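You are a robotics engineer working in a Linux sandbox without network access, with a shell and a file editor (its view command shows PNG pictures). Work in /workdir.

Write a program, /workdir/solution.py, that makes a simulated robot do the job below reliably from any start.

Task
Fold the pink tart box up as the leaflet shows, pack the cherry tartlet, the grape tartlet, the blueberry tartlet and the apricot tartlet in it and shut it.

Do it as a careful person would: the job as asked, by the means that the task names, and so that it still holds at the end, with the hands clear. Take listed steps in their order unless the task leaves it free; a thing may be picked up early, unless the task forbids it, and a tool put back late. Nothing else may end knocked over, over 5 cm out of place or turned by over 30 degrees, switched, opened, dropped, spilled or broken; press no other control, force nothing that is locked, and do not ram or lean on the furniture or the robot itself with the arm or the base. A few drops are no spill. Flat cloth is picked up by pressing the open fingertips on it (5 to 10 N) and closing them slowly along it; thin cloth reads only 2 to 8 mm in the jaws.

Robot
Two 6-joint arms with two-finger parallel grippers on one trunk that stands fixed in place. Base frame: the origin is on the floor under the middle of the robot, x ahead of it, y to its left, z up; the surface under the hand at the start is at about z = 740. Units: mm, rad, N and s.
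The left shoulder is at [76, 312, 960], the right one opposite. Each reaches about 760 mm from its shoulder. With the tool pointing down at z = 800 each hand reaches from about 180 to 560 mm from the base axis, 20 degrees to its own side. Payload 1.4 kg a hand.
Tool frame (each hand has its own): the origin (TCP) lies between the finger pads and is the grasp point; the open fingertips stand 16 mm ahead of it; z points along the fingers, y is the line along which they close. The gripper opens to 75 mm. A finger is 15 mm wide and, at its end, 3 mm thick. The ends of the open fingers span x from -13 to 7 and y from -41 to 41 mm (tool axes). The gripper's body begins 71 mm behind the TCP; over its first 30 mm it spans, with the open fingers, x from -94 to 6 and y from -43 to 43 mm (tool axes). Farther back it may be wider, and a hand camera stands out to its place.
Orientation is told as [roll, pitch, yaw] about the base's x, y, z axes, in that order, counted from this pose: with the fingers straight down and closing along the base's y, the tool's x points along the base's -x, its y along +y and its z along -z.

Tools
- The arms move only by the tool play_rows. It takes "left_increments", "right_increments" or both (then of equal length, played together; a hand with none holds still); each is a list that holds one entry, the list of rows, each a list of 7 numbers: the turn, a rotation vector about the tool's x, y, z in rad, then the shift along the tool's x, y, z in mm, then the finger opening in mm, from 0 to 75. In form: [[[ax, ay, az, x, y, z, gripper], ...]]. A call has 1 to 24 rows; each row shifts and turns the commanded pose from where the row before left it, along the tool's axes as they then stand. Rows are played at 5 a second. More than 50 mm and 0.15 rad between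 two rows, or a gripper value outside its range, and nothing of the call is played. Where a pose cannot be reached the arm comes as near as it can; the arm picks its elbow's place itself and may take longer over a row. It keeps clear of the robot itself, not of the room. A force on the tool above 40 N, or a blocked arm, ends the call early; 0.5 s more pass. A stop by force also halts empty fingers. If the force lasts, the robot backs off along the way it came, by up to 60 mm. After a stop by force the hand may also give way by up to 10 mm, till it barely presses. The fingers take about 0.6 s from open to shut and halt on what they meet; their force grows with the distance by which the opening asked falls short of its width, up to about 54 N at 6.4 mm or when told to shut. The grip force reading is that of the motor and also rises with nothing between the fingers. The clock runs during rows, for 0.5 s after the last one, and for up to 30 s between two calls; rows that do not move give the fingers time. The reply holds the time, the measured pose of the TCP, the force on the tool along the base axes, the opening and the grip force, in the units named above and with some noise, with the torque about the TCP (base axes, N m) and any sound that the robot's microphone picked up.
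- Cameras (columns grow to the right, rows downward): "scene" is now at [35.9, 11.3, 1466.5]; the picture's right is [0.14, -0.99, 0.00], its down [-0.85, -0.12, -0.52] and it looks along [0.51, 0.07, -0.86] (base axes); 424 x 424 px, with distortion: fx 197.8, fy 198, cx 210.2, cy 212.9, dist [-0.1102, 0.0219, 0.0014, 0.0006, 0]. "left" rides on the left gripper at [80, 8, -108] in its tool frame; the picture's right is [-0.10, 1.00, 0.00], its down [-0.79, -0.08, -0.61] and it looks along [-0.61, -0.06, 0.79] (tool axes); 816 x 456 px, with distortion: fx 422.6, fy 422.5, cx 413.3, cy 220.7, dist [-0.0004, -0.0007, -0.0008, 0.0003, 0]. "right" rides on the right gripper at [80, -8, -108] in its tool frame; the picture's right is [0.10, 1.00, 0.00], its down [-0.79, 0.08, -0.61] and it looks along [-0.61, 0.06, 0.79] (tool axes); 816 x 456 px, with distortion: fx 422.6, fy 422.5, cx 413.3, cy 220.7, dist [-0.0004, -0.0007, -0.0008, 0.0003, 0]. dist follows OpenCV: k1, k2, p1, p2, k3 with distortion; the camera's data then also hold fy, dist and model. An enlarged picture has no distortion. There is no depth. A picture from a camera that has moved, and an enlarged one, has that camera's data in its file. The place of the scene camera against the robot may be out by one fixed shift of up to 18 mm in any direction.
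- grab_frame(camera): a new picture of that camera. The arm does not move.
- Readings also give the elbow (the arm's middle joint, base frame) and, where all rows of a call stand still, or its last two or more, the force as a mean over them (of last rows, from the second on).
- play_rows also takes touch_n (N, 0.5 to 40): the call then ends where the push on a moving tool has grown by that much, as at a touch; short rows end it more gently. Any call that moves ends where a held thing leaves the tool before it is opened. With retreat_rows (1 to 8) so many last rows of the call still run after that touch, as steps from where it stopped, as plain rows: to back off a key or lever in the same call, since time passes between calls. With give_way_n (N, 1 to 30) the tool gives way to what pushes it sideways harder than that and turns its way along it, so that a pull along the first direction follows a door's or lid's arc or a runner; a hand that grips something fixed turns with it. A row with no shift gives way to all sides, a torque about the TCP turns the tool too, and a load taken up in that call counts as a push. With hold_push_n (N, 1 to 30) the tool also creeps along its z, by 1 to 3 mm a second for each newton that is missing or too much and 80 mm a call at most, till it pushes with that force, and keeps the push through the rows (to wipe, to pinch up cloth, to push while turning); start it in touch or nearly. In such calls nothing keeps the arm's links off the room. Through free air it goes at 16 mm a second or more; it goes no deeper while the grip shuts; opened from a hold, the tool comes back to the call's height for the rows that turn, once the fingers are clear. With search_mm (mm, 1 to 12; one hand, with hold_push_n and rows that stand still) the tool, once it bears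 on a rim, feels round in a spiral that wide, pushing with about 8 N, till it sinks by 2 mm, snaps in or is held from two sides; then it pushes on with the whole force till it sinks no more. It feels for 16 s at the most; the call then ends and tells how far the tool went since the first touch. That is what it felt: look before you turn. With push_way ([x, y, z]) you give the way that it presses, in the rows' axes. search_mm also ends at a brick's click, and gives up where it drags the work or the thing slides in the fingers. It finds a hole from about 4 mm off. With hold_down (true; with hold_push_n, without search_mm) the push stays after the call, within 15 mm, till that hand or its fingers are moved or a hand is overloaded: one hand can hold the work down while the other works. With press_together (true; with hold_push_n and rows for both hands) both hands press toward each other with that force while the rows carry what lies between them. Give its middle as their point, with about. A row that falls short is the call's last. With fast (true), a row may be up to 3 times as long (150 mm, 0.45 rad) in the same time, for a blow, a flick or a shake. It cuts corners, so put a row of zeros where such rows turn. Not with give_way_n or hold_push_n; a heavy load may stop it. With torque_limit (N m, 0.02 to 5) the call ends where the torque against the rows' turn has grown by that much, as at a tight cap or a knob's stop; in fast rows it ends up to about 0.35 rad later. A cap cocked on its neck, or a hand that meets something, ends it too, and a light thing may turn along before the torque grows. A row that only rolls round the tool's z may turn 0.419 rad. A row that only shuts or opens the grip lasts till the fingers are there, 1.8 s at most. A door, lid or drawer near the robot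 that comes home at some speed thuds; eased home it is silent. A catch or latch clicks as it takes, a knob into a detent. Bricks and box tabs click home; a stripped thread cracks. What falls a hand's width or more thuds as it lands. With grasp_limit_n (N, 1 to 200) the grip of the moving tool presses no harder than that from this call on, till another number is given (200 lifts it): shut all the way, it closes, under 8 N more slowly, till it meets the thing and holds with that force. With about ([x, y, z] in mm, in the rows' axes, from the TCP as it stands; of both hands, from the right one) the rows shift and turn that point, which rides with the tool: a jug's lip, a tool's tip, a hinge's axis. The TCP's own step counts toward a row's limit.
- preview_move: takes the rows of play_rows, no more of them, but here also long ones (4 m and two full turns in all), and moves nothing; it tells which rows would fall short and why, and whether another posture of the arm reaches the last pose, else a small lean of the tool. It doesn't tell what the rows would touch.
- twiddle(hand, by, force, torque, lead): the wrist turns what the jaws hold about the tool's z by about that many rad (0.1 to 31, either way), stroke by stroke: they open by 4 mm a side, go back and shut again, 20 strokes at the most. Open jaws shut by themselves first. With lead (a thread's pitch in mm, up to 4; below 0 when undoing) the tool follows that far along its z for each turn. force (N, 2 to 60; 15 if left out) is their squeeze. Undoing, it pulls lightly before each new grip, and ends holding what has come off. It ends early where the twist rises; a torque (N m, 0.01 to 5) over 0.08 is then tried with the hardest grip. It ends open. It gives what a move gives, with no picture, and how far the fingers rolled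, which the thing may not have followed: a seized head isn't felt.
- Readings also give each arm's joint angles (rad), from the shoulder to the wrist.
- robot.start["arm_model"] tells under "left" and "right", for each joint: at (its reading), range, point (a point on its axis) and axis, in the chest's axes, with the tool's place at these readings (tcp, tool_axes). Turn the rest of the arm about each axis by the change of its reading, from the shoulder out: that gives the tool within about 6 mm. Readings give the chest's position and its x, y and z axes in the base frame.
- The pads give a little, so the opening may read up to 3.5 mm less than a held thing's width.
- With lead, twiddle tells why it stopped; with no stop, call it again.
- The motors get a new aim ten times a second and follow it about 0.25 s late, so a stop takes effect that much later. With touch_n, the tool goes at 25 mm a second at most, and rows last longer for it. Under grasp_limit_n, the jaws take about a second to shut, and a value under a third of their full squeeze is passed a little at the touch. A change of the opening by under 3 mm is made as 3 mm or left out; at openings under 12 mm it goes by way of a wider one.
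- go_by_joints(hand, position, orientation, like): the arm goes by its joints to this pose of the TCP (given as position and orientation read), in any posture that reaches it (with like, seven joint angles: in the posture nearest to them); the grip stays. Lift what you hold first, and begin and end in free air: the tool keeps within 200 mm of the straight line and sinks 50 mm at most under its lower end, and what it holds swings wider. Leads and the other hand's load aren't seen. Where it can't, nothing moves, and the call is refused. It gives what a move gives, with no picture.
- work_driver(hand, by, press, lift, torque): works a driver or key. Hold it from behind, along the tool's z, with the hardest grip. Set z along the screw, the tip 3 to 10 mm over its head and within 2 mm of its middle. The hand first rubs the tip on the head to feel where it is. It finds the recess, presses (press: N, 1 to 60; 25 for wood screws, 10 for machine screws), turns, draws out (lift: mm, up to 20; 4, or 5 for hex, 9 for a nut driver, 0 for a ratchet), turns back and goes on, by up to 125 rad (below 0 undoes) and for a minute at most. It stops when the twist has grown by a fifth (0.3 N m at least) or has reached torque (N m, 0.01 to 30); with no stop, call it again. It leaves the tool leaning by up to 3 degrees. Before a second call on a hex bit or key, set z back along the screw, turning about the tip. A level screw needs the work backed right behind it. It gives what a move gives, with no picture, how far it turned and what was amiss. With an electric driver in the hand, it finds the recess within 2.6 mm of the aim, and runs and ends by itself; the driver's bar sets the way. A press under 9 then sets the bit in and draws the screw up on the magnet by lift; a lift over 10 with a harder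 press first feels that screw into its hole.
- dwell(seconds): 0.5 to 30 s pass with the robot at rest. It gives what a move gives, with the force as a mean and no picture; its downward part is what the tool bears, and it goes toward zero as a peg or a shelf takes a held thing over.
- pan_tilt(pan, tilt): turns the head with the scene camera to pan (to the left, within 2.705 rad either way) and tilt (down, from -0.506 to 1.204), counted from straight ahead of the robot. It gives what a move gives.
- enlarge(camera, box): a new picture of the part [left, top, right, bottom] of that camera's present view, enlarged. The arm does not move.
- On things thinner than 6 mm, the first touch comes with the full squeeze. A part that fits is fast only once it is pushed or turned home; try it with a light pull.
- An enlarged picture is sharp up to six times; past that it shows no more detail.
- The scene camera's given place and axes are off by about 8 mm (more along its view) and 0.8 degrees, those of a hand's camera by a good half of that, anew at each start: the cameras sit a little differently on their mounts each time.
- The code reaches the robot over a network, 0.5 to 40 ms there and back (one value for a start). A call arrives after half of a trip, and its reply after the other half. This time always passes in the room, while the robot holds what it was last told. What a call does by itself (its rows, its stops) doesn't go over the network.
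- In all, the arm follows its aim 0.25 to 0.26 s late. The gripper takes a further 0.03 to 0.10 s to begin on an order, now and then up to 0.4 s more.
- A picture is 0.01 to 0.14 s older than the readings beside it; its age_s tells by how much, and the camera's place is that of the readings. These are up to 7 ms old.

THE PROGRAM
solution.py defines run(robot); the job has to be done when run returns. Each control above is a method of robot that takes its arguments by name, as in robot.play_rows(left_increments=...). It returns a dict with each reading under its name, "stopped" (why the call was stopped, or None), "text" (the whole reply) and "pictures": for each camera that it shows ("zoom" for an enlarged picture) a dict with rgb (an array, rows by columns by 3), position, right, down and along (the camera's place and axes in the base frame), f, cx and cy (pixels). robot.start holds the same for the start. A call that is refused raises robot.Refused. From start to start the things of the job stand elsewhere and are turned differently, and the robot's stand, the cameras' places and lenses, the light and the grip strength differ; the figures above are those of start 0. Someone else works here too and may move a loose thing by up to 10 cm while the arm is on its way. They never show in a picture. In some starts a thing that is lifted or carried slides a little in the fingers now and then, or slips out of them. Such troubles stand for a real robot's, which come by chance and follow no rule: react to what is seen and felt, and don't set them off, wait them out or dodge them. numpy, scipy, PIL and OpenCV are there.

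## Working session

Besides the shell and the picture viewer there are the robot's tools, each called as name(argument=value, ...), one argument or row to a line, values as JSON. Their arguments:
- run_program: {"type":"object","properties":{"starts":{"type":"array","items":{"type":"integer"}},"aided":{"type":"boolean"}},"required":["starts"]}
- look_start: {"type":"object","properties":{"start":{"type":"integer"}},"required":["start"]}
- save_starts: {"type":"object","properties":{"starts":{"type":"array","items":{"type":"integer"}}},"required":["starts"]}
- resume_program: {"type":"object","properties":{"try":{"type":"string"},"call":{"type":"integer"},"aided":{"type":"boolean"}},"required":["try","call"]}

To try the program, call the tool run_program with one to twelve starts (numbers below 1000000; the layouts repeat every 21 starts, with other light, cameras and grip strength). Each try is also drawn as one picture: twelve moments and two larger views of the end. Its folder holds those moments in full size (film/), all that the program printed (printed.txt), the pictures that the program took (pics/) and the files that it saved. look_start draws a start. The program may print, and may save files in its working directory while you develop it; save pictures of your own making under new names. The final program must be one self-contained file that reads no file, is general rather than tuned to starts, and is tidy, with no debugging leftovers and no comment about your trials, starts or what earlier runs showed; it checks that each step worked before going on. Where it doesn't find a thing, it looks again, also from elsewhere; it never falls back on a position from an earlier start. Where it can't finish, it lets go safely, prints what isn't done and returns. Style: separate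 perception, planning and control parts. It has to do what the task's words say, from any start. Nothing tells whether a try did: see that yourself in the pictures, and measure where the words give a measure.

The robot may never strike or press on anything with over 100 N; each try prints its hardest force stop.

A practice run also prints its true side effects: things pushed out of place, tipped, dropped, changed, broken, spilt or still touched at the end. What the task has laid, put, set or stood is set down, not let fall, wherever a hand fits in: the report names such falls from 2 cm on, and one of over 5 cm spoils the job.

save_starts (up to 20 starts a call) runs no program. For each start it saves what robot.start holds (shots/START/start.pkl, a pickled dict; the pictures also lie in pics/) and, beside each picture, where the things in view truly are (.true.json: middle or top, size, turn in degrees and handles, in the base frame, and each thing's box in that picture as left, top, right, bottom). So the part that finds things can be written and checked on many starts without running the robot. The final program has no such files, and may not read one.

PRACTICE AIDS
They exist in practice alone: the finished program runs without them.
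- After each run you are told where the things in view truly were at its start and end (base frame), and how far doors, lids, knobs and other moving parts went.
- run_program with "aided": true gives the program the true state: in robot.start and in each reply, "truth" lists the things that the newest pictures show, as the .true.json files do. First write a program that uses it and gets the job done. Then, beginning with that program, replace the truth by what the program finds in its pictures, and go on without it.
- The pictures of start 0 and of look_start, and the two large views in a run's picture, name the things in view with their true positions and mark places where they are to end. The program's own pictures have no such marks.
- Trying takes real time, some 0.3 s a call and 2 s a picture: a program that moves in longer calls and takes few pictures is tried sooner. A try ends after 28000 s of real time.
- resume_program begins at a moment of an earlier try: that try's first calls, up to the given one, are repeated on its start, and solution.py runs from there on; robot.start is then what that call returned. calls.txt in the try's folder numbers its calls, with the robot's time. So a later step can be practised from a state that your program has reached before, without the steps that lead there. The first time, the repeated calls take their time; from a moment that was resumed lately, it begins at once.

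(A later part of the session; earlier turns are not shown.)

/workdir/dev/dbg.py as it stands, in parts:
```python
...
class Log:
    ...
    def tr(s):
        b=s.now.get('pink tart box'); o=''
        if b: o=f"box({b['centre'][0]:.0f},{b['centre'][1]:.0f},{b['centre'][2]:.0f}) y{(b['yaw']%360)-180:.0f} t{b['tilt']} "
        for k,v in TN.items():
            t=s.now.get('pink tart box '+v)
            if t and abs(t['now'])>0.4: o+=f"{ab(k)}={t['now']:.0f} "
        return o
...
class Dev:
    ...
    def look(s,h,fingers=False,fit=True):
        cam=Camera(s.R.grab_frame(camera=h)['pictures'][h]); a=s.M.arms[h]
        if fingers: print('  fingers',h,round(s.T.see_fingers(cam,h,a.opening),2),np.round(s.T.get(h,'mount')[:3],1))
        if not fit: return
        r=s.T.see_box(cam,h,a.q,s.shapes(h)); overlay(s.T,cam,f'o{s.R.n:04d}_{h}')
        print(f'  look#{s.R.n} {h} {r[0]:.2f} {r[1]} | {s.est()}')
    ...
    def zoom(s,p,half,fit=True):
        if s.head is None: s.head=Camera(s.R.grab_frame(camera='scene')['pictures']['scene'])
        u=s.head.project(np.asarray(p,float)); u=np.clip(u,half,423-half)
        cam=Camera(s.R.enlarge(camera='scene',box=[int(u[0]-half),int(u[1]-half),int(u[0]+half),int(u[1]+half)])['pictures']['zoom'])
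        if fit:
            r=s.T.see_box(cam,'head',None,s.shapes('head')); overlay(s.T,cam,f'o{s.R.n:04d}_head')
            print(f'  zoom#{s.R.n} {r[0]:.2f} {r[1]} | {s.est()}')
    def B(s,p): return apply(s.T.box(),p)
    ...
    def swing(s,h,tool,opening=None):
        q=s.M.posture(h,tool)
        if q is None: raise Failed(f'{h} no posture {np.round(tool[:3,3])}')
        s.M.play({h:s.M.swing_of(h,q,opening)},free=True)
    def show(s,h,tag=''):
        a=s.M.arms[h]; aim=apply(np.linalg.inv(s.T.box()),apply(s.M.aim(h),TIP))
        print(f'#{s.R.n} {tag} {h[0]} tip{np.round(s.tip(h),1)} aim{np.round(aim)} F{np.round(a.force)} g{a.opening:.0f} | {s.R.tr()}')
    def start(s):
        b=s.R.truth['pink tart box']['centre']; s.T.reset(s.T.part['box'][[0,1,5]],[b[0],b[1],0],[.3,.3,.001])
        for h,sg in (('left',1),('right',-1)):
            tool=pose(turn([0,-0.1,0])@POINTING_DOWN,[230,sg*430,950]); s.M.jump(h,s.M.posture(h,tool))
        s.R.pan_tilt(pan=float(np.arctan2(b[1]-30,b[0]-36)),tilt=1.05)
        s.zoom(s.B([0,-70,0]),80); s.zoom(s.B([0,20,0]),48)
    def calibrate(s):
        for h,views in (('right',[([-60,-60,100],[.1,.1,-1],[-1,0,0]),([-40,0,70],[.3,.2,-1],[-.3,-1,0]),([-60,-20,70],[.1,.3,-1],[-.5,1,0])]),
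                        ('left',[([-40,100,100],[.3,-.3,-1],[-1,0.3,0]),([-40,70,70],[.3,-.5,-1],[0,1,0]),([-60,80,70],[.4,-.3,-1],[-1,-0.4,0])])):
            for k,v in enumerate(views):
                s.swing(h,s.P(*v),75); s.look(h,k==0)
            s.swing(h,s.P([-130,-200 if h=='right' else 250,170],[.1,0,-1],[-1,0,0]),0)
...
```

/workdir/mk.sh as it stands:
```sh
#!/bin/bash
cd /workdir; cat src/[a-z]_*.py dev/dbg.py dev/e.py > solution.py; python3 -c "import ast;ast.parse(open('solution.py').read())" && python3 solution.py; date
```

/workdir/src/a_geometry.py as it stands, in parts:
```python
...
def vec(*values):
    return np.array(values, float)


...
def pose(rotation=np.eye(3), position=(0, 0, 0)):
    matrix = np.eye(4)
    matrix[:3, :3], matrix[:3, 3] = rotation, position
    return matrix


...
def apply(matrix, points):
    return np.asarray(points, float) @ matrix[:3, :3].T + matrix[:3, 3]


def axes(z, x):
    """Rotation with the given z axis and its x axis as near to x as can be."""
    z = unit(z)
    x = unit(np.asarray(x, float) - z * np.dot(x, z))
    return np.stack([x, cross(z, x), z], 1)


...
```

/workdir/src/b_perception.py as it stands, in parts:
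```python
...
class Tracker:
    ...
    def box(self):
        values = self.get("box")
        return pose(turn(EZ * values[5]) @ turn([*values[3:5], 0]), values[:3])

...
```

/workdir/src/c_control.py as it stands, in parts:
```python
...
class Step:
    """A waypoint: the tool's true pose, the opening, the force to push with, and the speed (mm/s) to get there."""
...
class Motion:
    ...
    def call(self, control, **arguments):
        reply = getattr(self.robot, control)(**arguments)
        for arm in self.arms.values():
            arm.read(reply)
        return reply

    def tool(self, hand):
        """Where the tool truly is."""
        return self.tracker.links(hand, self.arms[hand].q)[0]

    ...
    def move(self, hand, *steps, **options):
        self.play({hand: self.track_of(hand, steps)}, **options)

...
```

```bash
cd /workdir && cat src/c_control.py && cat dev/dbg.py && cat dev/e.py
```

```text
# ======================================================================================
# Control
# ======================================================================================

STIFFNESS = vec(80, 80, 80, 10, 10, 10)
BACKLASH = vec(0.0033, 0.0012, 0.0005, 0.0015, 0.0024, 0.0022)
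ROW_TIME = 0.2


class Step:
    """A waypoint: the tool's true pose, the opening, the force to push with, and the speed (mm/s) to get there."""

    def __init__(self, tool, opening=None, push=(0, 0, 0), speed=100.0, rows=1):
        self.tool, self.opening, self.push, self.speed, self.rows = tool, opening, vec(*push), speed, rows


class Arm:
    """What is known of one arm: its readings, its commanded posture and its joints' friction."""

    def __init__(self, start, hand):
        self.hand, self.chain = hand, Chain(start, hand)
        self.ahead = vec(0.005, 0.019, 0.008, 0.012, 0.0145, 0.012)
        self.astern = -vec(0.005, 0.025, 0.018, 0.014, 0.0145, 0.012)
        self.command = self.chain.zero.copy()
        self.lead, self.push = np.zeros(6), np.zeros(3)
        self.read(start)
        self.goal, self.grip = self.q.copy(), min(75.0, self.opening)

    def read(self, reply):
        rotation = Rotation.from_euler("xyz", reply[f"{self.hand}_orientation"]).as_matrix() @ POINTING_DOWN
        rough = vec(*reply[f"{self.hand}_joint angles"])[Chain.USED]
        self.motors = self.chain.solve(pose(rotation, reply[f"{self.hand}_position"]), rough)[0]
        self.strain = self.command - self.motors
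        self.q = self.motors - BACKLASH * self.leaning(self.strain)
        self.opening = reply[f"{self.hand}_opening"]
        self.force = vec(*reply[f"{self.hand}_contact_force"])

    def leaning(self, strain):
        return np.clip((2 * strain - self.ahead - self.astern) / (0.7 * (self.ahead - self.astern)), -1, 1)

    def command_for(self, goal, push):
        """The posture to command so that the arm, trailing by its friction, comes to the goal and pushes."""
        self.lead = np.clip(self.lead + 6 * (goal - self.goal), self.astern, self.ahead)
        self.goal, self.push = goal, push
        return goal + self.lead + BACKLASH * self.leaning(self.lead) + self.chain.torques(goal, push) / STIFFNESS

    def learn_friction(self, moved):
        """After a move in free air, in which each joint last went by moved."""
        for bound, going in ((self.ahead, moved > 0.008), (self.astern, moved < -0.008)):
            going &= np.abs(self.strain - bound) < 0.015
            bound[going] += 0.2 * (self.strain - bound)[going]
        self.ahead, self.astern = np.maximum(self.ahead, 0.002), np.minimum(self.astern, -0.002)

    def rows_to(self, command, opening, pieces):
        """Rows for play_rows that take the commanded pose to that of the given posture."""
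        before, after, rows = self.chain.forward(self.command), self.chain.forward(command), []
        rotation = turn_of(before[:3, :3].T @ after[:3, :3]) / pieces
        shift = (after[:3, 3] - before[:3, 3]) / pieces
        for k in range(pieces):
            rows.append([*rotation.tolist(), *(shift @ before[:3, :3] @ turn(k * rotation)).tolist(), float(opening)])
        self.command, self.grip = command, opening
        return rows

    def pieces_to(self, command):
        step = np.linalg.inv(self.chain.forward(self.command)) @ self.chain.forward(command)
        return int(max(np.linalg.norm(step[:3, 3]) / 48, np.linalg.norm(turn_of(step[:3, :3])) / 0.145)) + 1


class Motion:
    """Moves both arms through true poses."""

    def __init__(self, robot):
        self.robot = robot
        self.arms = {hand: Arm(robot.start, hand) for hand in HANDS}
        self.tracker = Tracker({hand: arm.chain for hand, arm in self.arms.items()})

    def call(self, control, **arguments):
        reply = getattr(self.robot, control)(**arguments)
        for arm in self.arms.values():
            arm.read(reply)
        return reply

    def tool(self, hand):
        """Where the tool truly is."""
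        return self.tracker.links(hand, self.arms[hand].q)[0]

    def aim(self, hand):
        """Where the tool was last sent."""
        return self.tracker.links(hand, self.arms[hand].goal)[0]

    def posture(self, hand, tool, near=None):
        """Joint angles for a true pose, or None where the arm cannot get there."""
        chain = self.arms[hand].chain
        q, miss = self.tracker.solve(hand, tool, chain.guess(tool) if near is None else near)
        if near is None:
            q, miss = self.tracker.solve(hand, tool, (q + np.pi) % (2 * np.pi) - np.pi)
        return q if miss < 1 and chain.margin(q) > 0.04 else None

    def jump(self, hand, q):
        """Go to a posture by the robot's own planner, which also makes the commanded pose known."""
        arm = self.arms[hand]
        goal = arm.chain.forward(q)
        arm.command = q.copy()
        self.call("go_by_joints", hand=hand, position=goal[:3, 3].tolist(), like=np.insert(q, 2, 0).tolist(),
                  orientation=Rotation.from_matrix(goal[:3, :3] @ POINTING_DOWN).as_euler("xyz").tolist())
        arm.goal, arm.lead, arm.push = arm.q.copy(), arm.strain.copy(), np.zeros(3)

    def track_of(self, hand, steps):
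        """Posture, push and opening for each row of straight moves through the steps."""
        arm = self.arms[hand]
        q, push, opening, tool, track = arm.goal, arm.push, arm.grip, self.aim(hand), []
        for step in steps:
            way = max(np.linalg.norm(apply(step.tool, TIP) - apply(tool, TIP)),
                      180 * np.linalg.norm(turn_of(tool[:3, :3].T @ step.tool[:3, :3])))
            count = max(step.rows, int(np.ceil(way / (step.speed * ROW_TIME) - 0.2)))
            opening = opening if step.opening is None else step.opening
            for share in np.arange(1, count + 1) / count:
                q = self.posture(hand, blend(tool @ pose(position=TIP), step.tool @ pose(position=TIP), share) @ pose(position=-TIP), q)
                if q is None:
                    raise Failed(f"the {hand} arm cannot reach {np.round(step.tool[:3, 3])}")
                track.append((q, push + share * (step.push - push), opening))
            tool, push = step.tool, step.push
        return track

    def swing_of(self, hand, q, opening=None):
        """The track of a move by the joints, easing off at its end."""
        arm = self.arms[hand]
        way = np.linalg.norm(arm.chain.forward(q)[:3, 3] - arm.chain.forward(arm.goal)[:3, 3])
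        count = int(max(way / 32, np.abs(q - arm.goal).max() / 0.11)) + 2
        shares = 1 - (1 - np.arange(1, count + 1) / count) ** 1.3
        return [(arm.goal + share * (q - arm.goal), np.zeros(3), arm.grip if opening is None else opening) for share in shares]

    def play(self, tracks, free=False, **options):
        """Play the hands' tracks together.  free tells that they touch nothing."""
        length = max(len(track) for track in tracks.values())
        rows = {hand: [] for hand in tracks}
        moved = {hand: np.zeros(6) for hand in tracks}
        commands = []
        for k in range(length):
            due = {}
            for hand, track in tracks.items():
                arm = self.arms[hand]
                q, push, opening = track[min(k, len(track) - 1)]
                if k < len(track):
                    moved[hand] = q - arm.goal
                due[hand] = np.clip(arm.command_for(q, push), arm.chain.low + 0.02, arm.chain.high - 0.02), opening
            pieces = max(self.arms[hand].pieces_to(due[hand][0]) for hand in due)
            for hand in due:
                rows[hand] += self.arms[hand].rows_to(*due[hand], pieces)
            commands += [{hand: due[hand][0] for hand in due}] * pieces
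        for first in range(0, len(commands), 24):
            reply = self.call("play_rows", **{f"{hand}_increments": [rows[hand][first:first + 24]] for hand in rows}, **options)
            short = [f"{key}: {reply[key]}" for key in reply if "as far as the arm can" in key]
            if reply["stopped"] or short:
                raise Failed(f"a move was cut short ({reply['stopped'] or short[0]})")
        if free:
            for hand in tracks:
                self.arms[hand].learn_friction(moved[hand])

    def move(self, hand, *steps, **options):
        self.play({hand: self.track_of(hand, steps)}, **options)

    def settle(self, hand, tool, within=1.2, tries=4):
        """In free air: bring the fingertips to within that distance of where the pose has them."""
        arm = self.arms[hand]
        for attempt in range(tries + 1):
            miss = np.linalg.norm(apply(tool, TIP) - apply(self.tool(hand), TIP))
            goal = self.posture(hand, tool, arm.q)
            if miss < within or attempt == tries or goal is None:
                return miss
            error = goal - arm.q
            lever = np.abs(arm.chain.torques(arm.q, unit(apply(tool, TIP) - apply(self.tool(hand), TIP)))) * 1000
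            going = np.abs(error) * np.maximum(lever, 100) > 0.4
            slack = np.where(error > 0, np.maximum(arm.ahead, arm.strain), np.minimum(arm.astern, arm.strain))
            arm.lead = np.where(going, slack, arm.strain)
            command = np.where(going, goal + slack + BACKLASH * np.sign(error), arm.command)
            arm.goal = goal
            self.call("play_rows", **{f"{hand}_increments": [arm.rows_to(command, arm.grip, arm.pieces_to(command))]})


# ---- development only ----
import pickle, time, os
TN={'near side':'right side','far side':'left side','near front ear':'right front ear','far front ear':'left front ear','near back ear':'right back ear','far back ear':'left back ear','front':'front wall','rim':'wall top','inner':'inner wall','back':'back wall','lid':'lid','flap':'lid flap','near wing':'right lid wing','far wing':'left lid wing'}
def ab(n): return ''.join(w[0] for w in n.split()).upper() if ' ' in n else n
class Log:
    def __init__(s,robot):
        s.r=robot; s.log=[]; s.start=robot.start; s.Refused=robot.Refused; s.truth={}; s.clock=0; s.n=0; s.take(robot.start)
    def take(s,r):
        s.now={t['name']:t for t in r.get('truth') or []}; s.truth.update(s.now); s.clock=r.get('clock',s.clock)
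    def __getattr__(s,n):
        f=getattr(s.r,n)
        def g(**k):
            r=f(**k); s.take(r); s.n+=1
            e={a:b for a,b in r.items() if a not in('pictures','text')}
            s.log.append((n,k,e))
            return r
        return g
    def save(s): pickle.dump(s.log,open('log.pkl','wb'))
    def tr(s):
        b=s.now.get('pink tart box'); o=''
        if b: o=f"box({b['centre'][0]:.0f},{b['centre'][1]:.0f},{b['centre'][2]:.0f}) y{(b['yaw']%360)-180:.0f} t{b['tilt']} "
        for k,v in TN.items():
            t=s.now.get('pink tart box '+v)
            if t and abs(t['now'])>0.4: o+=f"{ab(k)}={t['now']:.0f} "
        return o
def overlay(T,cam,name):
    im=np.ascontiguousarray(cam.rgb.copy()); f=T.last_fit
    for p,ok in zip(f['pixels'],f['fits']): cv2.circle(im,tuple(np.round(p).astype(int)),1,(0,255,0) if ok else (0,0,255),-1)
    cv2.imwrite(name+'.jpg',im[...,::-1],[cv2.IMWRITE_JPEG_QUALITY,88])
def at_tip(p,R): return pose(R,np.asarray(p,float)-R@TIP)
class Dev:
    def __init__(s,robot):
        s.R=robot; s.M=Motion(robot); s.T=s.M.tracker; s.head=None
    def shapes(s,source):
        out=[]
        for h,a in s.M.arms.items():
            tool,pts,_=s.T.links(h,a.q); sh=robot_shapes(tool,pts,a.opening)
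            out+=sh if h!=source else [sh[0]]+sh[-2:]
        return out
    def look(s,h,fingers=False,fit=True):
        cam=Camera(s.R.grab_frame(camera=h)['pictures'][h]); a=s.M.arms[h]
        if fingers: print('  fingers',h,round(s.T.see_fingers(cam,h,a.opening),2),np.round(s.T.get(h,'mount')[:3],1))
        if not fit: return
        r=s.T.see_box(cam,h,a.q,s.shapes(h)); overlay(s.T,cam,f'o{s.R.n:04d}_{h}')
        print(f'  look#{s.R.n} {h} {r[0]:.2f} {r[1]} | {s.est()}')
    def est(s):
        b=s.T.get('box'); return f'est({b[0]:.1f},{b[1]:.1f}) y{np.degrees(b[5]):.1f} '+' '.join(f'{ab(k)}={np.degrees(v):.0f}' for k,v in s.T.angles().items() if abs(v)>0.01)
    def zoom(s,p,half,fit=True):
        if s.head is None: s.head=Camera(s.R.grab_frame(camera='scene')['pictures']['scene'])
        u=s.head.project(np.asarray(p,float)); u=np.clip(u,half,423-half)
        cam=Camera(s.R.enlarge(camera='scene',box=[int(u[0]-half),int(u[1]-half),int(u[0]+half),int(u[1]+half)])['pictures']['zoom'])
        if fit:
            r=s.T.see_box(cam,'head',None,s.shapes('head')); overlay(s.T,cam,f'o{s.R.n:04d}_head')
            print(f'  zoom#{s.R.n} {r[0]:.2f} {r[1]} | {s.est()}')
    def B(s,p): return apply(s.T.box(),p)
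    def tip(s,h): return apply(np.linalg.inv(s.T.box()),apply(s.M.tool(h),TIP))
    def P(s,p,z,x): return s.T.box()@at_tip(p,axes(z,x))
    def swing(s,h,tool,opening=None):
        q=s.M.posture(h,tool)
        if q is None: raise Failed(f'{h} no posture {np.round(tool[:3,3])}')
        s.M.play({h:s.M.swing_of(h,q,opening)},free=True)
    def show(s,h,tag=''):
        a=s.M.arms[h]; aim=apply(np.linalg.inv(s.T.box()),apply(s.M.aim(h),TIP))
        print(f'#{s.R.n} {tag} {h[0]} tip{np.round(s.tip(h),1)} aim{np.round(aim)} F{np.round(a.force)} g{a.opening:.0f} | {s.R.tr()}')
    def start(s):
        b=s.R.truth['pink tart box']['centre']; s.T.reset(s.T.part['box'][[0,1,5]],[b[0],b[1],0],[.3,.3,.001])
        for h,sg in (('left',1),('right',-1)):
            tool=pose(turn([0,-0.1,0])@POINTING_DOWN,[230,sg*430,950]); s.M.jump(h,s.M.posture(h,tool))
        s.R.pan_tilt(pan=float(np.arctan2(b[1]-30,b[0]-36)),tilt=1.05)
        s.zoom(s.B([0,-70,0]),80); s.zoom(s.B([0,20,0]),48)
    def calibrate(s):
        for h,views in (('right',[([-60,-60,100],[.1,.1,-1],[-1,0,0]),([-40,0,70],[.3,.2,-1],[-.3,-1,0]),([-60,-20,70],[.1,.3,-1],[-.5,1,0])]),
                        ('left',[([-40,100,100],[.3,-.3,-1],[-1,0.3,0]),([-40,70,70],[.3,-.5,-1],[0,1,0]),([-60,80,70],[.4,-.3,-1],[-1,-0.4,0])])):
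            for k,v in enumerate(views):
                s.swing(h,s.P(*v),75); s.look(h,k==0)
            s.swing(h,s.P([-130,-200 if h=='right' else 250,170],[.1,0,-1],[-1,0,0]),0)
def run(robot):
    np.set_printoptions(precision=2,suppress=True,linewidth=200)
    R=Log(robot)
    try: exp(Dev(R))
    finally: R.save()
def exp(D):
    M=D.M; D.start(); D.calibrate()
    L=([.3,-.45,-1],[-1,.5,0]); Rr=([.35,.1,-1],[0,-1,0])
    D.swing('left',D.P([20,40,60],*L),0); D.show('left'); D.look('left')
    M.move('left',Step(D.P([20,40,12],*L),speed=60),free=True); D.show('left')
    M.move('left',Step(D.P([20,40,3],*L),speed=25),Step(D.P([20,40,3],*L),push=[0,0,-10],rows=3)); D.show('left'); D.look('left'); D.show('left')
    D.swing('right',D.P([-138,-20,40],*Rr),0); D.show('right'); D.look('right')
    M.move('right',Step(D.P([-137,-20,10],*Rr),speed=50),free=True); D.show('right'); D.look('right'); D.show('right')
    print(M.settle('right',D.P([-137,-20,8],*Rr))); D.show('right')
    M.move('right',Step(D.P([-137,-20,1],*Rr),speed=15),Step(D.P([-137,-20,1],*Rr),push=[0,0,-3],rows=2)); D.show('right'); D.look('right'); D.show('right')
    for f in ([2,0,-2],[4,0,-1],[5,0,0],[5,0,1]):
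        M.move('right',Step(D.P([-133,-20,1],*Rr),push=f,rows=2)); D.show('right',f)
    D.look('right')
    for a in (5,10,15,20,30,45,60,75,90,105,120,135):
        r=np.radians(a); rad=50 if a<40 else 42; f=(4 if a<30 else 1)*vec(np.cos(r),0,-np.sin(r))+1*vec(np.sin(r),0,np.cos(r))
        M.move('right',Step(D.P([-81.5-rad*np.cos(r)-4*np.sin(r),-20,1.5+rad*np.sin(r)-3*(a>20)*np.cos(r)],*Rr),push=f,speed=30)); D.show('right',a)
        if a in (15,45,90,135): D.look('right',fit=False); D.look('left',fit=False)
    M.move('right',Step(D.P([-150,-20,70],*Rr),speed=60)); D.show('right')
    for i in range(3):
        D.look('right',fit=False); M.call('dwell',seconds=8); D.show('right')
    D.zoom(D.B([0,0,0]),48,False)
```

```bash
cd /workdir && ls runs/009_start6 runs/009_start6/pics | head -120; cat runs/009_start6/printed.txt | cut -c1-200; cat dev/mont.py dev/util.py
```

```text
runs/009_start6:
calls.txt
film
film.png
log.pkl
o0005_head.jpg
o0006_head.jpg
o0008_right.jpg
o0010_right.jpg
o0013_right.jpg
o0016_left.jpg
o0018_left.jpg
o0020_left.jpg
o0023_left.jpg
o0026_left.jpg
o0028_right.jpg
o0030_right.jpg
o0036_right.jpg
o0041_right.jpg
pics
printed.txt
solution.py

runs/009_start6/pics:
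000_left.json
000_left.png
000_right.json
000_right.png
000_scene.json
000_scene.png
004_scene.json
004_scene.png
005_zoom.json
005_zoom.png
006_zoom.json
006_zoom.png
008_right.json
008_right.png
011_right.json
011_right.png
015_right.json
015_right.png
019_left.json
019_left.png
021_left.json
021_left.png
024_left.json
024_left.png
028_left.json
028_left.png
031_left.json
031_left.png
034_right.json
034_right.png
036_right.json
036_right.png
043_right.json
043_right.png
048_right.json
048_right.png
053_right.json
053_right.png
054_left.json
054_left.png
058_right.json
058_right.png
059_left.json
059_left.png
064_right.json
064_right.png
065_left.json
065_left.png
069_right.json
069_right.png
070_left.json
070_left.png
073_right.json
073_right.png
076_right.json
076_right.png
079_right.json
079_right.png
082_zoom.json
082_zoom.png
  zoom#5 0.97 360 | est(410.0,-92.0) y-0.0 
  zoom#6 0.94 228 | est(410.0,-92.0) y-0.0 
  fingers right 0.94 [ 3.6 -4.3 -6.5]
  look#8 right 0.87 142 | est(410.0,-92.0) y-0.0 
  look#10 right 0.93 111 | est(410.0,-92.0) y-0.0 
  look#13 right 0.92 96 | est(410.0,-92.0) y-0.0 
  fingers left 0.97 [-5.1  1.4  1.6]
  look#16 left 0.90 155 | est(410.0,-92.0) y-0.0 
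  look#18 left 0.92 166 | est(410.0,-92.0) y-0.0 
  look#20 left 0.88 152 | est(410.0,-92.0) y-0.0 
#22  l tip[20.4 41.9 61.2] aim[20. 40. 60.] F[-5.  5.  1.] g0 | box(410,-92,742) y0 t0 
  look#23 left 0.92 139 | est(410.0,-92.0) y-0.0 
#24  l tip[20.  39.  13.6] aim[20. 40. 12.] F[-0. -1.  2.] g0 | box(410,-92,742) y0 t0 
#25  l tip[20.8 39.5  4.6] aim[20. 40.  3.] F[-1.  2. 13.] g0 | box(410,-92,741) y0 t0 
  look#26 left 0.96 88 | est(410.0,-92.0) y-0.0 
#26  l tip[21.7 39.1  6.1] aim[21. 40.  5.] F[-1.  2. 13.] g0 | box(410,-92,741) y0 t0 
#27  r tip[-138.3  -21.    39.7] aim[-138.  -20.   40.] F[ 1. -0.  2.] g0 | box(410,-92,741) y0 t0 
  look#28 right 0.91 69 | est(410.0,-92.0) y-0.0 
#29  r tip[-138.1  -22.6   11.8] aim[-137.  -20.   10.] F[-0.  1.  2.] g0 | box(410,-92,741) y0 t0 
  look#30 right 0.87 48 | est(410.0,-92.0) y-0.0 
#30  r tip[-137.8  -22.5   11.6] aim[-137.  -20.   10.] F[-0.  1.  2.] g0 | box(410,-92,741) y0 t0 
1.4743246690194451
#34  r tip[-136.7  -18.6    8.2] aim[-137.  -20.    8.] F[-1.  0.  3.] g0 | box(410,-92,741) y0 t0 
#35  r tip[-138.7  -20.2    2.4] aim[-137.  -20.    1.] F[-2. -0. 10.] g0 | box(410,-92,741) y0 t0 
  look#36 right 0.93 50 | est(410.0,-92.0) y-0.0 
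#36  r tip[-137.8  -20.2    2.8] aim[-136.  -20.    1.] F[-2. -0. 10.] g0 | box(410,-92,741) y0 t0 
#37 [2, 0, -2] r tip[-136.5  -20.7    3.2] aim[-133.  -20.    1.] F[-8. -2.  8.] g0 | box(410,-92,741) y0 t0 
#38 [4, 0, -1] r tip[-130.6  -17.9    3.6] aim[-133.  -20.    1.] F[-5. -1.  4.] g0 | box(410,-92,741) y0 t0 
#39 [5, 0, 0] r tip[-129.7  -17.9    3.6] aim[-133.  -20.    1.] F[-6. -2.  3.] g0 | box(411,-92,741) y0 t0 
#40 [5, 0, 1] r tip[-129.6  -17.9    3.6] aim[-133.  -20.    1.] F[-6. -2.  2.] g0 | box(411,-92,741) y0 t0 
  look#41 right 0.45 23 | est(410.0,-92.0) y-0.0 
#42 5 r tip[-118.9  -11.4   14.4] aim[-132.  -20.    6.] F[-1.  0. -3.] g0 | box(411,-93,741) y0 t0 NS=1 
#43 10 r tip[-109.5   -2.9   23.1] aim[-131.  -20.   10.] F[-0.  1. -3.] g0 | box(411,-93,741) y0 t0 NS=1 
#44 15 r tip[-110.1   -4.3   26.7] aim[-131.  -20.   14.] F[-2.  0. -4.] g0 | box(411,-93,741) y0 t0 NS=1 
#47 20 r tip[-110.6   -5.5   29. ] aim[-130.  -20.   19.] F[-1.  0. -4.] g0 | box(411,-93,741) y0 t0 NS=1 
#48 30 r tip[-115.7  -11.1   31.8] aim[-127.  -20.   24.] F[-1. -1. -3.] g0 | box(411,-93,741) y0 t0 NS=1 
#49 45 r tip[-105.7  -13.5   35.7] aim[-114.  -20.   29.] F[-2. -0. -1.] g0 | box(411,-93,741) y0 t0 NS=1 
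#52 60 r tip[-98.3 -14.2  41.5] aim[-106.  -20.   36.] F[-0.  0. -3.] g0 | box(411,-93,741) y0 t0 NS=1 
#53 75 r tip[-88.1 -11.3  48.3] aim[-96. -20.  41.] F[-2. -2. -1.] g0 | box(411,-93,741) y0 t0 NS=1 
#54 90 r tip[-82.3 -15.6  44.5] aim[-86. -20.  43.] F[-3. -2.  2.] g0 | box(411,-93,741) y0 t0 NS=1 
#57 105 r tip[-73.7 -17.8  42.3] aim[-74. -20.  43.] F[-3. -2.  1.] g0 | box(411,-93,741) y0 t0 NS=1 
#58 120 r tip[-66.3 -18.3  35.8] aim[-64. -20.  39.] F[-3. -1.  2.] g0 | box(411,-93,741) y0 t0 NS=1 
#59 135 r tip[-57.  -17.9  30.3] aim[-55. -20.  33.] F[-4. -1.  2.] g0 | box(411,-93,741) y0 t0 NS=1 
#62  r tip[-147.4  -17.5   72.2] aim[-150.  -20.   70.] F[ 3.  4. -2.] g0 | box(411,-93,741) y0 t0 NS=1 
#64  r tip[-149.1  -19.9   71.5] aim[-150.  -20.   70.] F[ 3.  2. -1.] g0 | box(411,-93,741) y0 t0 NS=1 
#66  r tip[-149.7  -20.2   71.4] aim[-150.  -20.   70.] F[ 2.  2. -2.] g0 | box(411,-93,741) y0 t0 NS=1 
#68  r tip[-150.1  -20.9   71.2] aim[-150.  -20.   70.] F[ 1.  2. -0.] g0 | box(411,-93,741) y0 t0 NS=1 
import sys,glob,numpy as np
from PIL import Image, ImageDraw
def mont(fs,cols,out,scale=1.0,label=True):
    ims=[Image.open(f).convert('RGB') for f in fs]
    w=int(max(i.width for i in ims)*scale); h=int(max(i.height for i in ims)*scale)
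    rows=(len(ims)+cols-1)//cols
    M=Image.new('RGB',(w*cols,h*rows))
    for k,(i,f) in enumerate(zip(ims,fs)):
        i=i.resize((int(i.width*scale),int(i.height*scale)),Image.LANCZOS)
        if label: 
            d=ImageDraw.Draw(i); t=f.split('/')[-1][:-4]; d.rectangle([0,0,6*len(t)+4,12],fill='black'); d.text((2,0),t,fill='yellow')
        M.paste(i,((k%cols)*w,(k//cols)*h))
    M.save(out)
if __name__=='__main__':
    # mont.py run pattern cols [scale] [from] [to] [out]
    a=sys.argv
    run=sorted(glob.glob(f'/workdir/runs/{a[1]}*'))[0]
    fs=sorted(glob.glob(f'{run}/pics/*{a[2]}*.png'),key=lambda f:int(f.split('/')[-1].split('_')[0]))
    lo=int(a[5]) if len(a)>5 else 1; hi=int(a[6]) if len(a)>6 else 99999
    fs=[f for f in fs if lo<=int(f.split('/')[-1].split('_')[0])<=hi]
    print([f.split('/')[-1][:-4] for f in fs])
    mont(fs,int(a[3]),'/workdir/tmp/'+(a[7] if len(a)>7 else 'a')+'.png',float(a[4]) if len(a)>4 else 1)
import sys,glob,json,pickle,numpy as np,cv2
sys.path.insert(0,'/workdir/dev')
from PIL import Image
np.set_printoptions(precision=3,suppress=True,linewidth=170)
def rundir(r): return sorted(glob.glob(f'/workdir/runs/{r}*'))[0]
def load(run,name):
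    f=f'{rundir(run)}/pics/{name}'
    c=json.load(open(f+'.json'))
    for k in ('position','right','down','along'): c[k]=np.array(c[k],float)
    c['rgb']=np.array(Image.open(f+'.png').convert('RGB'))
    return c
def project(c,P):
    d=P-np.array(c['position']); z=d@np.array(c['along']); x=d@np.array(c['right'])/z; y=d@np.array(c['down'])/z
    if c.get('dist') is not None:
        k1,k2,p1,p2,k3=c['dist']; r2=x*x+y*y; f=1+k1*r2+k2*r2**2+k3*r2**3
        x,y=x*f+2*p1*x*y+p2*(r2+2*x*x),y*f+p1*(r2+2*y*y)+2*p2*x*y
    return np.stack([c['cx']+c['f']*x,c['cy']+c.get('fy',c['f'])*y],-1)
def ortho(c,x0,x1,y0,y1,z,s):
    X,Y=np.meshgrid(np.arange(x1,x0,-1/s),np.arange(y1,y0,-1/s),indexing='ij')
    u=project(c,np.stack([X,Y,0*X+z],-1)).astype(np.float32)
    im=cv2.remap(c['rgb'],u[...,0],u[...,1],cv2.INTER_CUBIC)
    h,w=c['rgb'].shape[:2]
    wgt=np.clip(np.minimum(np.minimum(u[...,0],w-1-u[...,0]),np.minimum(u[...,1],h-1-u[...,1]))-2,0,None)
    return im,wgt
def getlog(run): return pickle.load(open(rundir(run)+'/log.pkl','rb'))
```

View /workdir/start0/pics/000_scene.png

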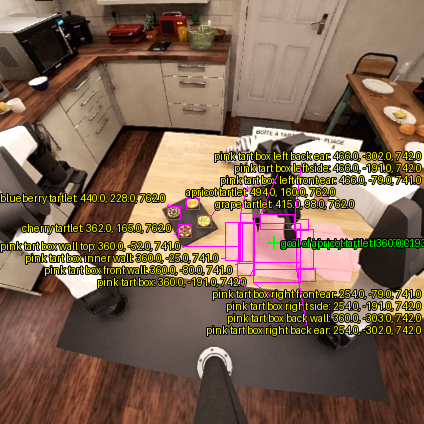

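```bash
cd /workdir && python3 dev/mont.py 009 _ 2 0.9 43 59 && ls tmp | head -50
```

```text
['043_right', '048_right', '053_right', '054_left', '058_right', '059_left']
a.png
b.png
cal.pkl
scenes0.png
scenes1.png
```

View /workdir/tmp/a.png

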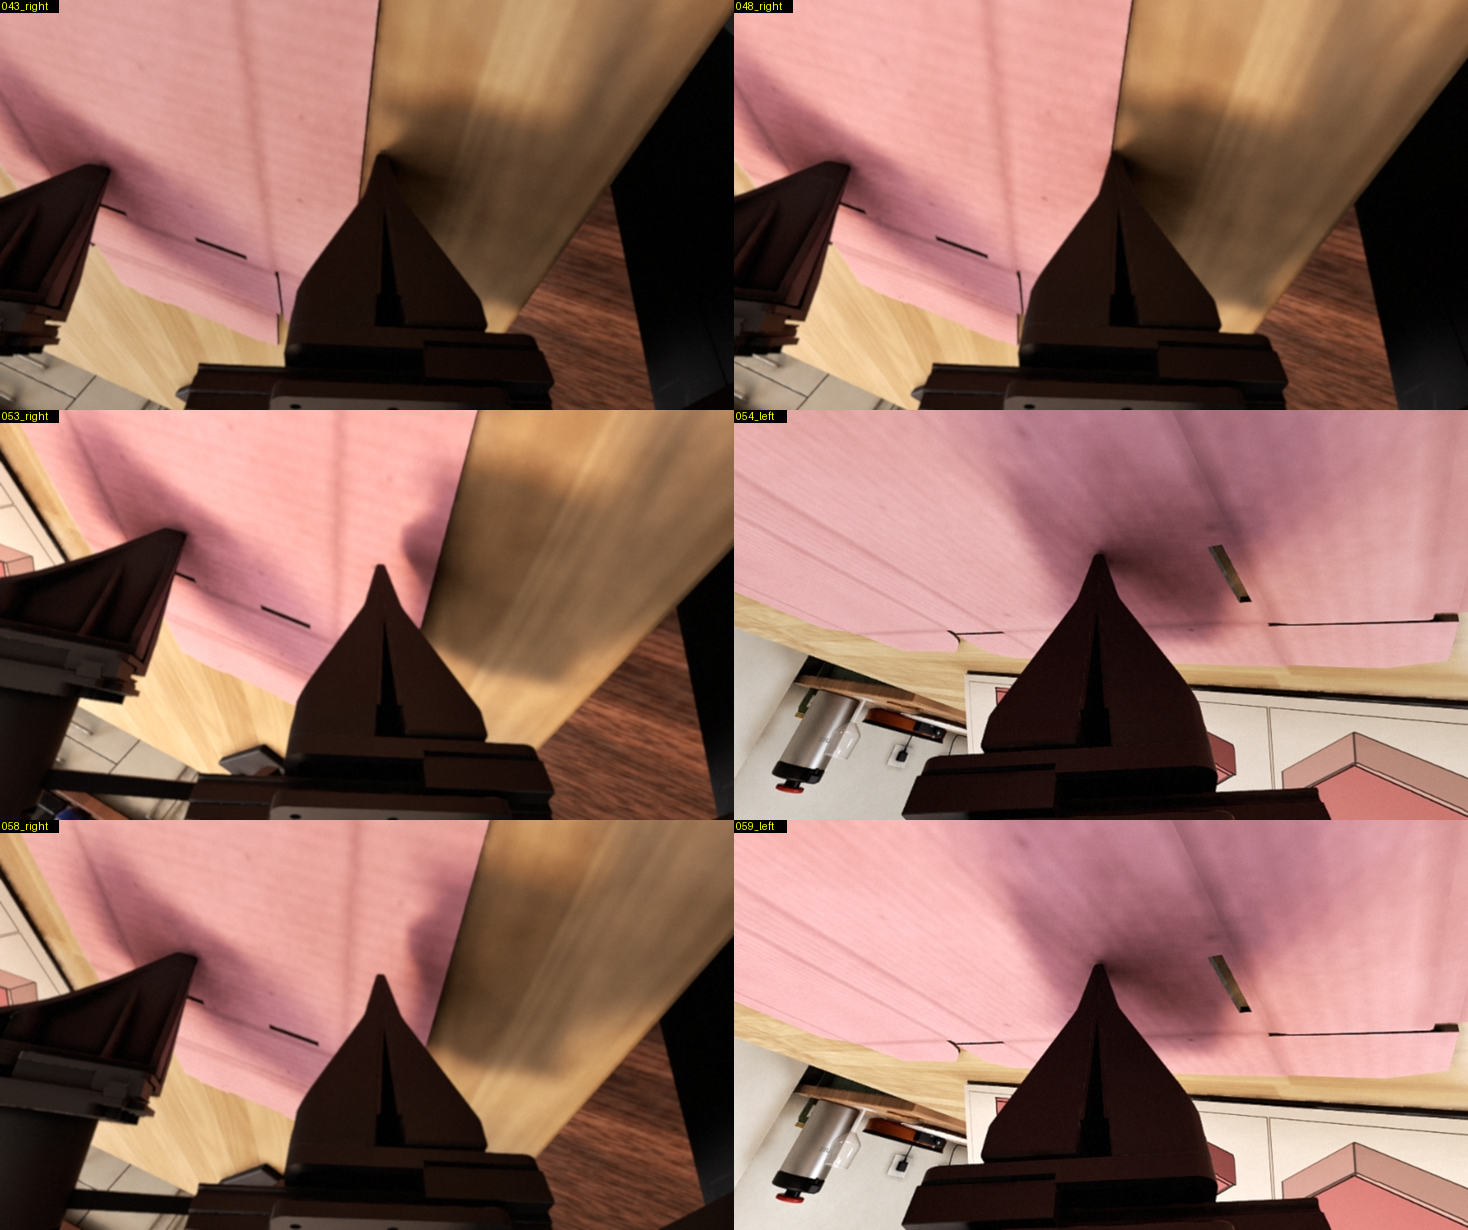

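```bash
cd /workdir && cat > dev/e.py <<'EOF'
def PT(D,p,z,x,tip): 
    R=axes(z,x); return D.T.box()@pose(R,np.asarray(p,float)-R@np.asarray(tip,float))
def sh(D,h,tip,tag=''):
    a=D.M.arms[h]; Bi=np.linalg.inv(D.T.box())
    print(f'#{D.R.n} {tag} {h[0]} tip{np.round(apply(Bi@D.M.tool(h),tip),1)} F{np.round(a.force)} | {D.R.tr()}')
def exp(D):
    M=D.M; D.start(); D.calibrate()
    b=D.R.truth['pink tart box']['centre']
    L=([.3,-.45,-1],[-1,.5,0])
    if b[0]<400: z,x,op,tip=[.2,.0,-1],[0,-1,0],75,vec(3,37.5,15)
    elif b[0]<450: z,x,op,tip=[.12,.0,-1],[0,-1,0],0,vec(3,-2.4,15)
    else: z,x,op,tip=[.1,.0,-1],[1,-0.0,0],0,vec(6.5,0,15)
    if b[0]>=450: z,x,op,tip=[.4,.0,-1],[0,-1,0],75,vec(3,37.5,15)
    P=lambda p:PT(D,p,z,x,tip)
    D.swing('left',D.P([20,60,60],*L),0); D.look('left')
    M.move('left',Step(D.P([20,60,12],*L),speed=60),Step(D.P([20,60,3],*L),speed=25),Step(D.P([20,60,3],*L),push=[0,0,-10],rows=3)); D.show('left')
    Y=-40
    D.swing('right',P([-138,Y,40]),op); D.look('right')
    M.move('right',Step(P([-137,Y,10]),speed=50),free=True); D.look('right'); sh(D,'right',tip)
    M.move('right',Step(P([-137,Y,1]),speed=15),Step(P([-137,Y,1]),push=[0,0,-2],rows=2)); sh(D,'right',tip)
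    for f in ([2,0,-2],[4,0,-1],[5,0,-1]):
        M.move('right',Step(P([-131,Y,1]),push=f,rows=2)); sh(D,'right',tip,f)
    D.look('right',fit=False)
    for a in (2,4,6,9,12,16,20,30,45,60,75,90,105,120):
        r=np.radians(a); f=(5 if a<8 else 3 if a<25 else 1)*vec(np.cos(r),0,-np.sin(r))
        M.move('right',Step(P([-81.5-49.5*np.cos(r)-(a>80)*6,Y,1+49*np.sin(r)-(a>50)*10]),push=f,speed=20,rows=2)); sh(D,'right',tip,a)
        if a in (12,45,90,120): D.look('right',fit=False)
    M.move('right',Step(P([-125,Y,42]),speed=60),Step(P([-135,Y,80]),speed=60)); sh(D,'right',tip)
    for i in range(2):
        M.call('dwell',seconds=10); sh(D,'right',tip)
    D.look('right',fit=False)
    D.zoom(D.B([0,0,0]),48,False)
EOF
./mk.sh
```

```text
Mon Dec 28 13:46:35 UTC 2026
```

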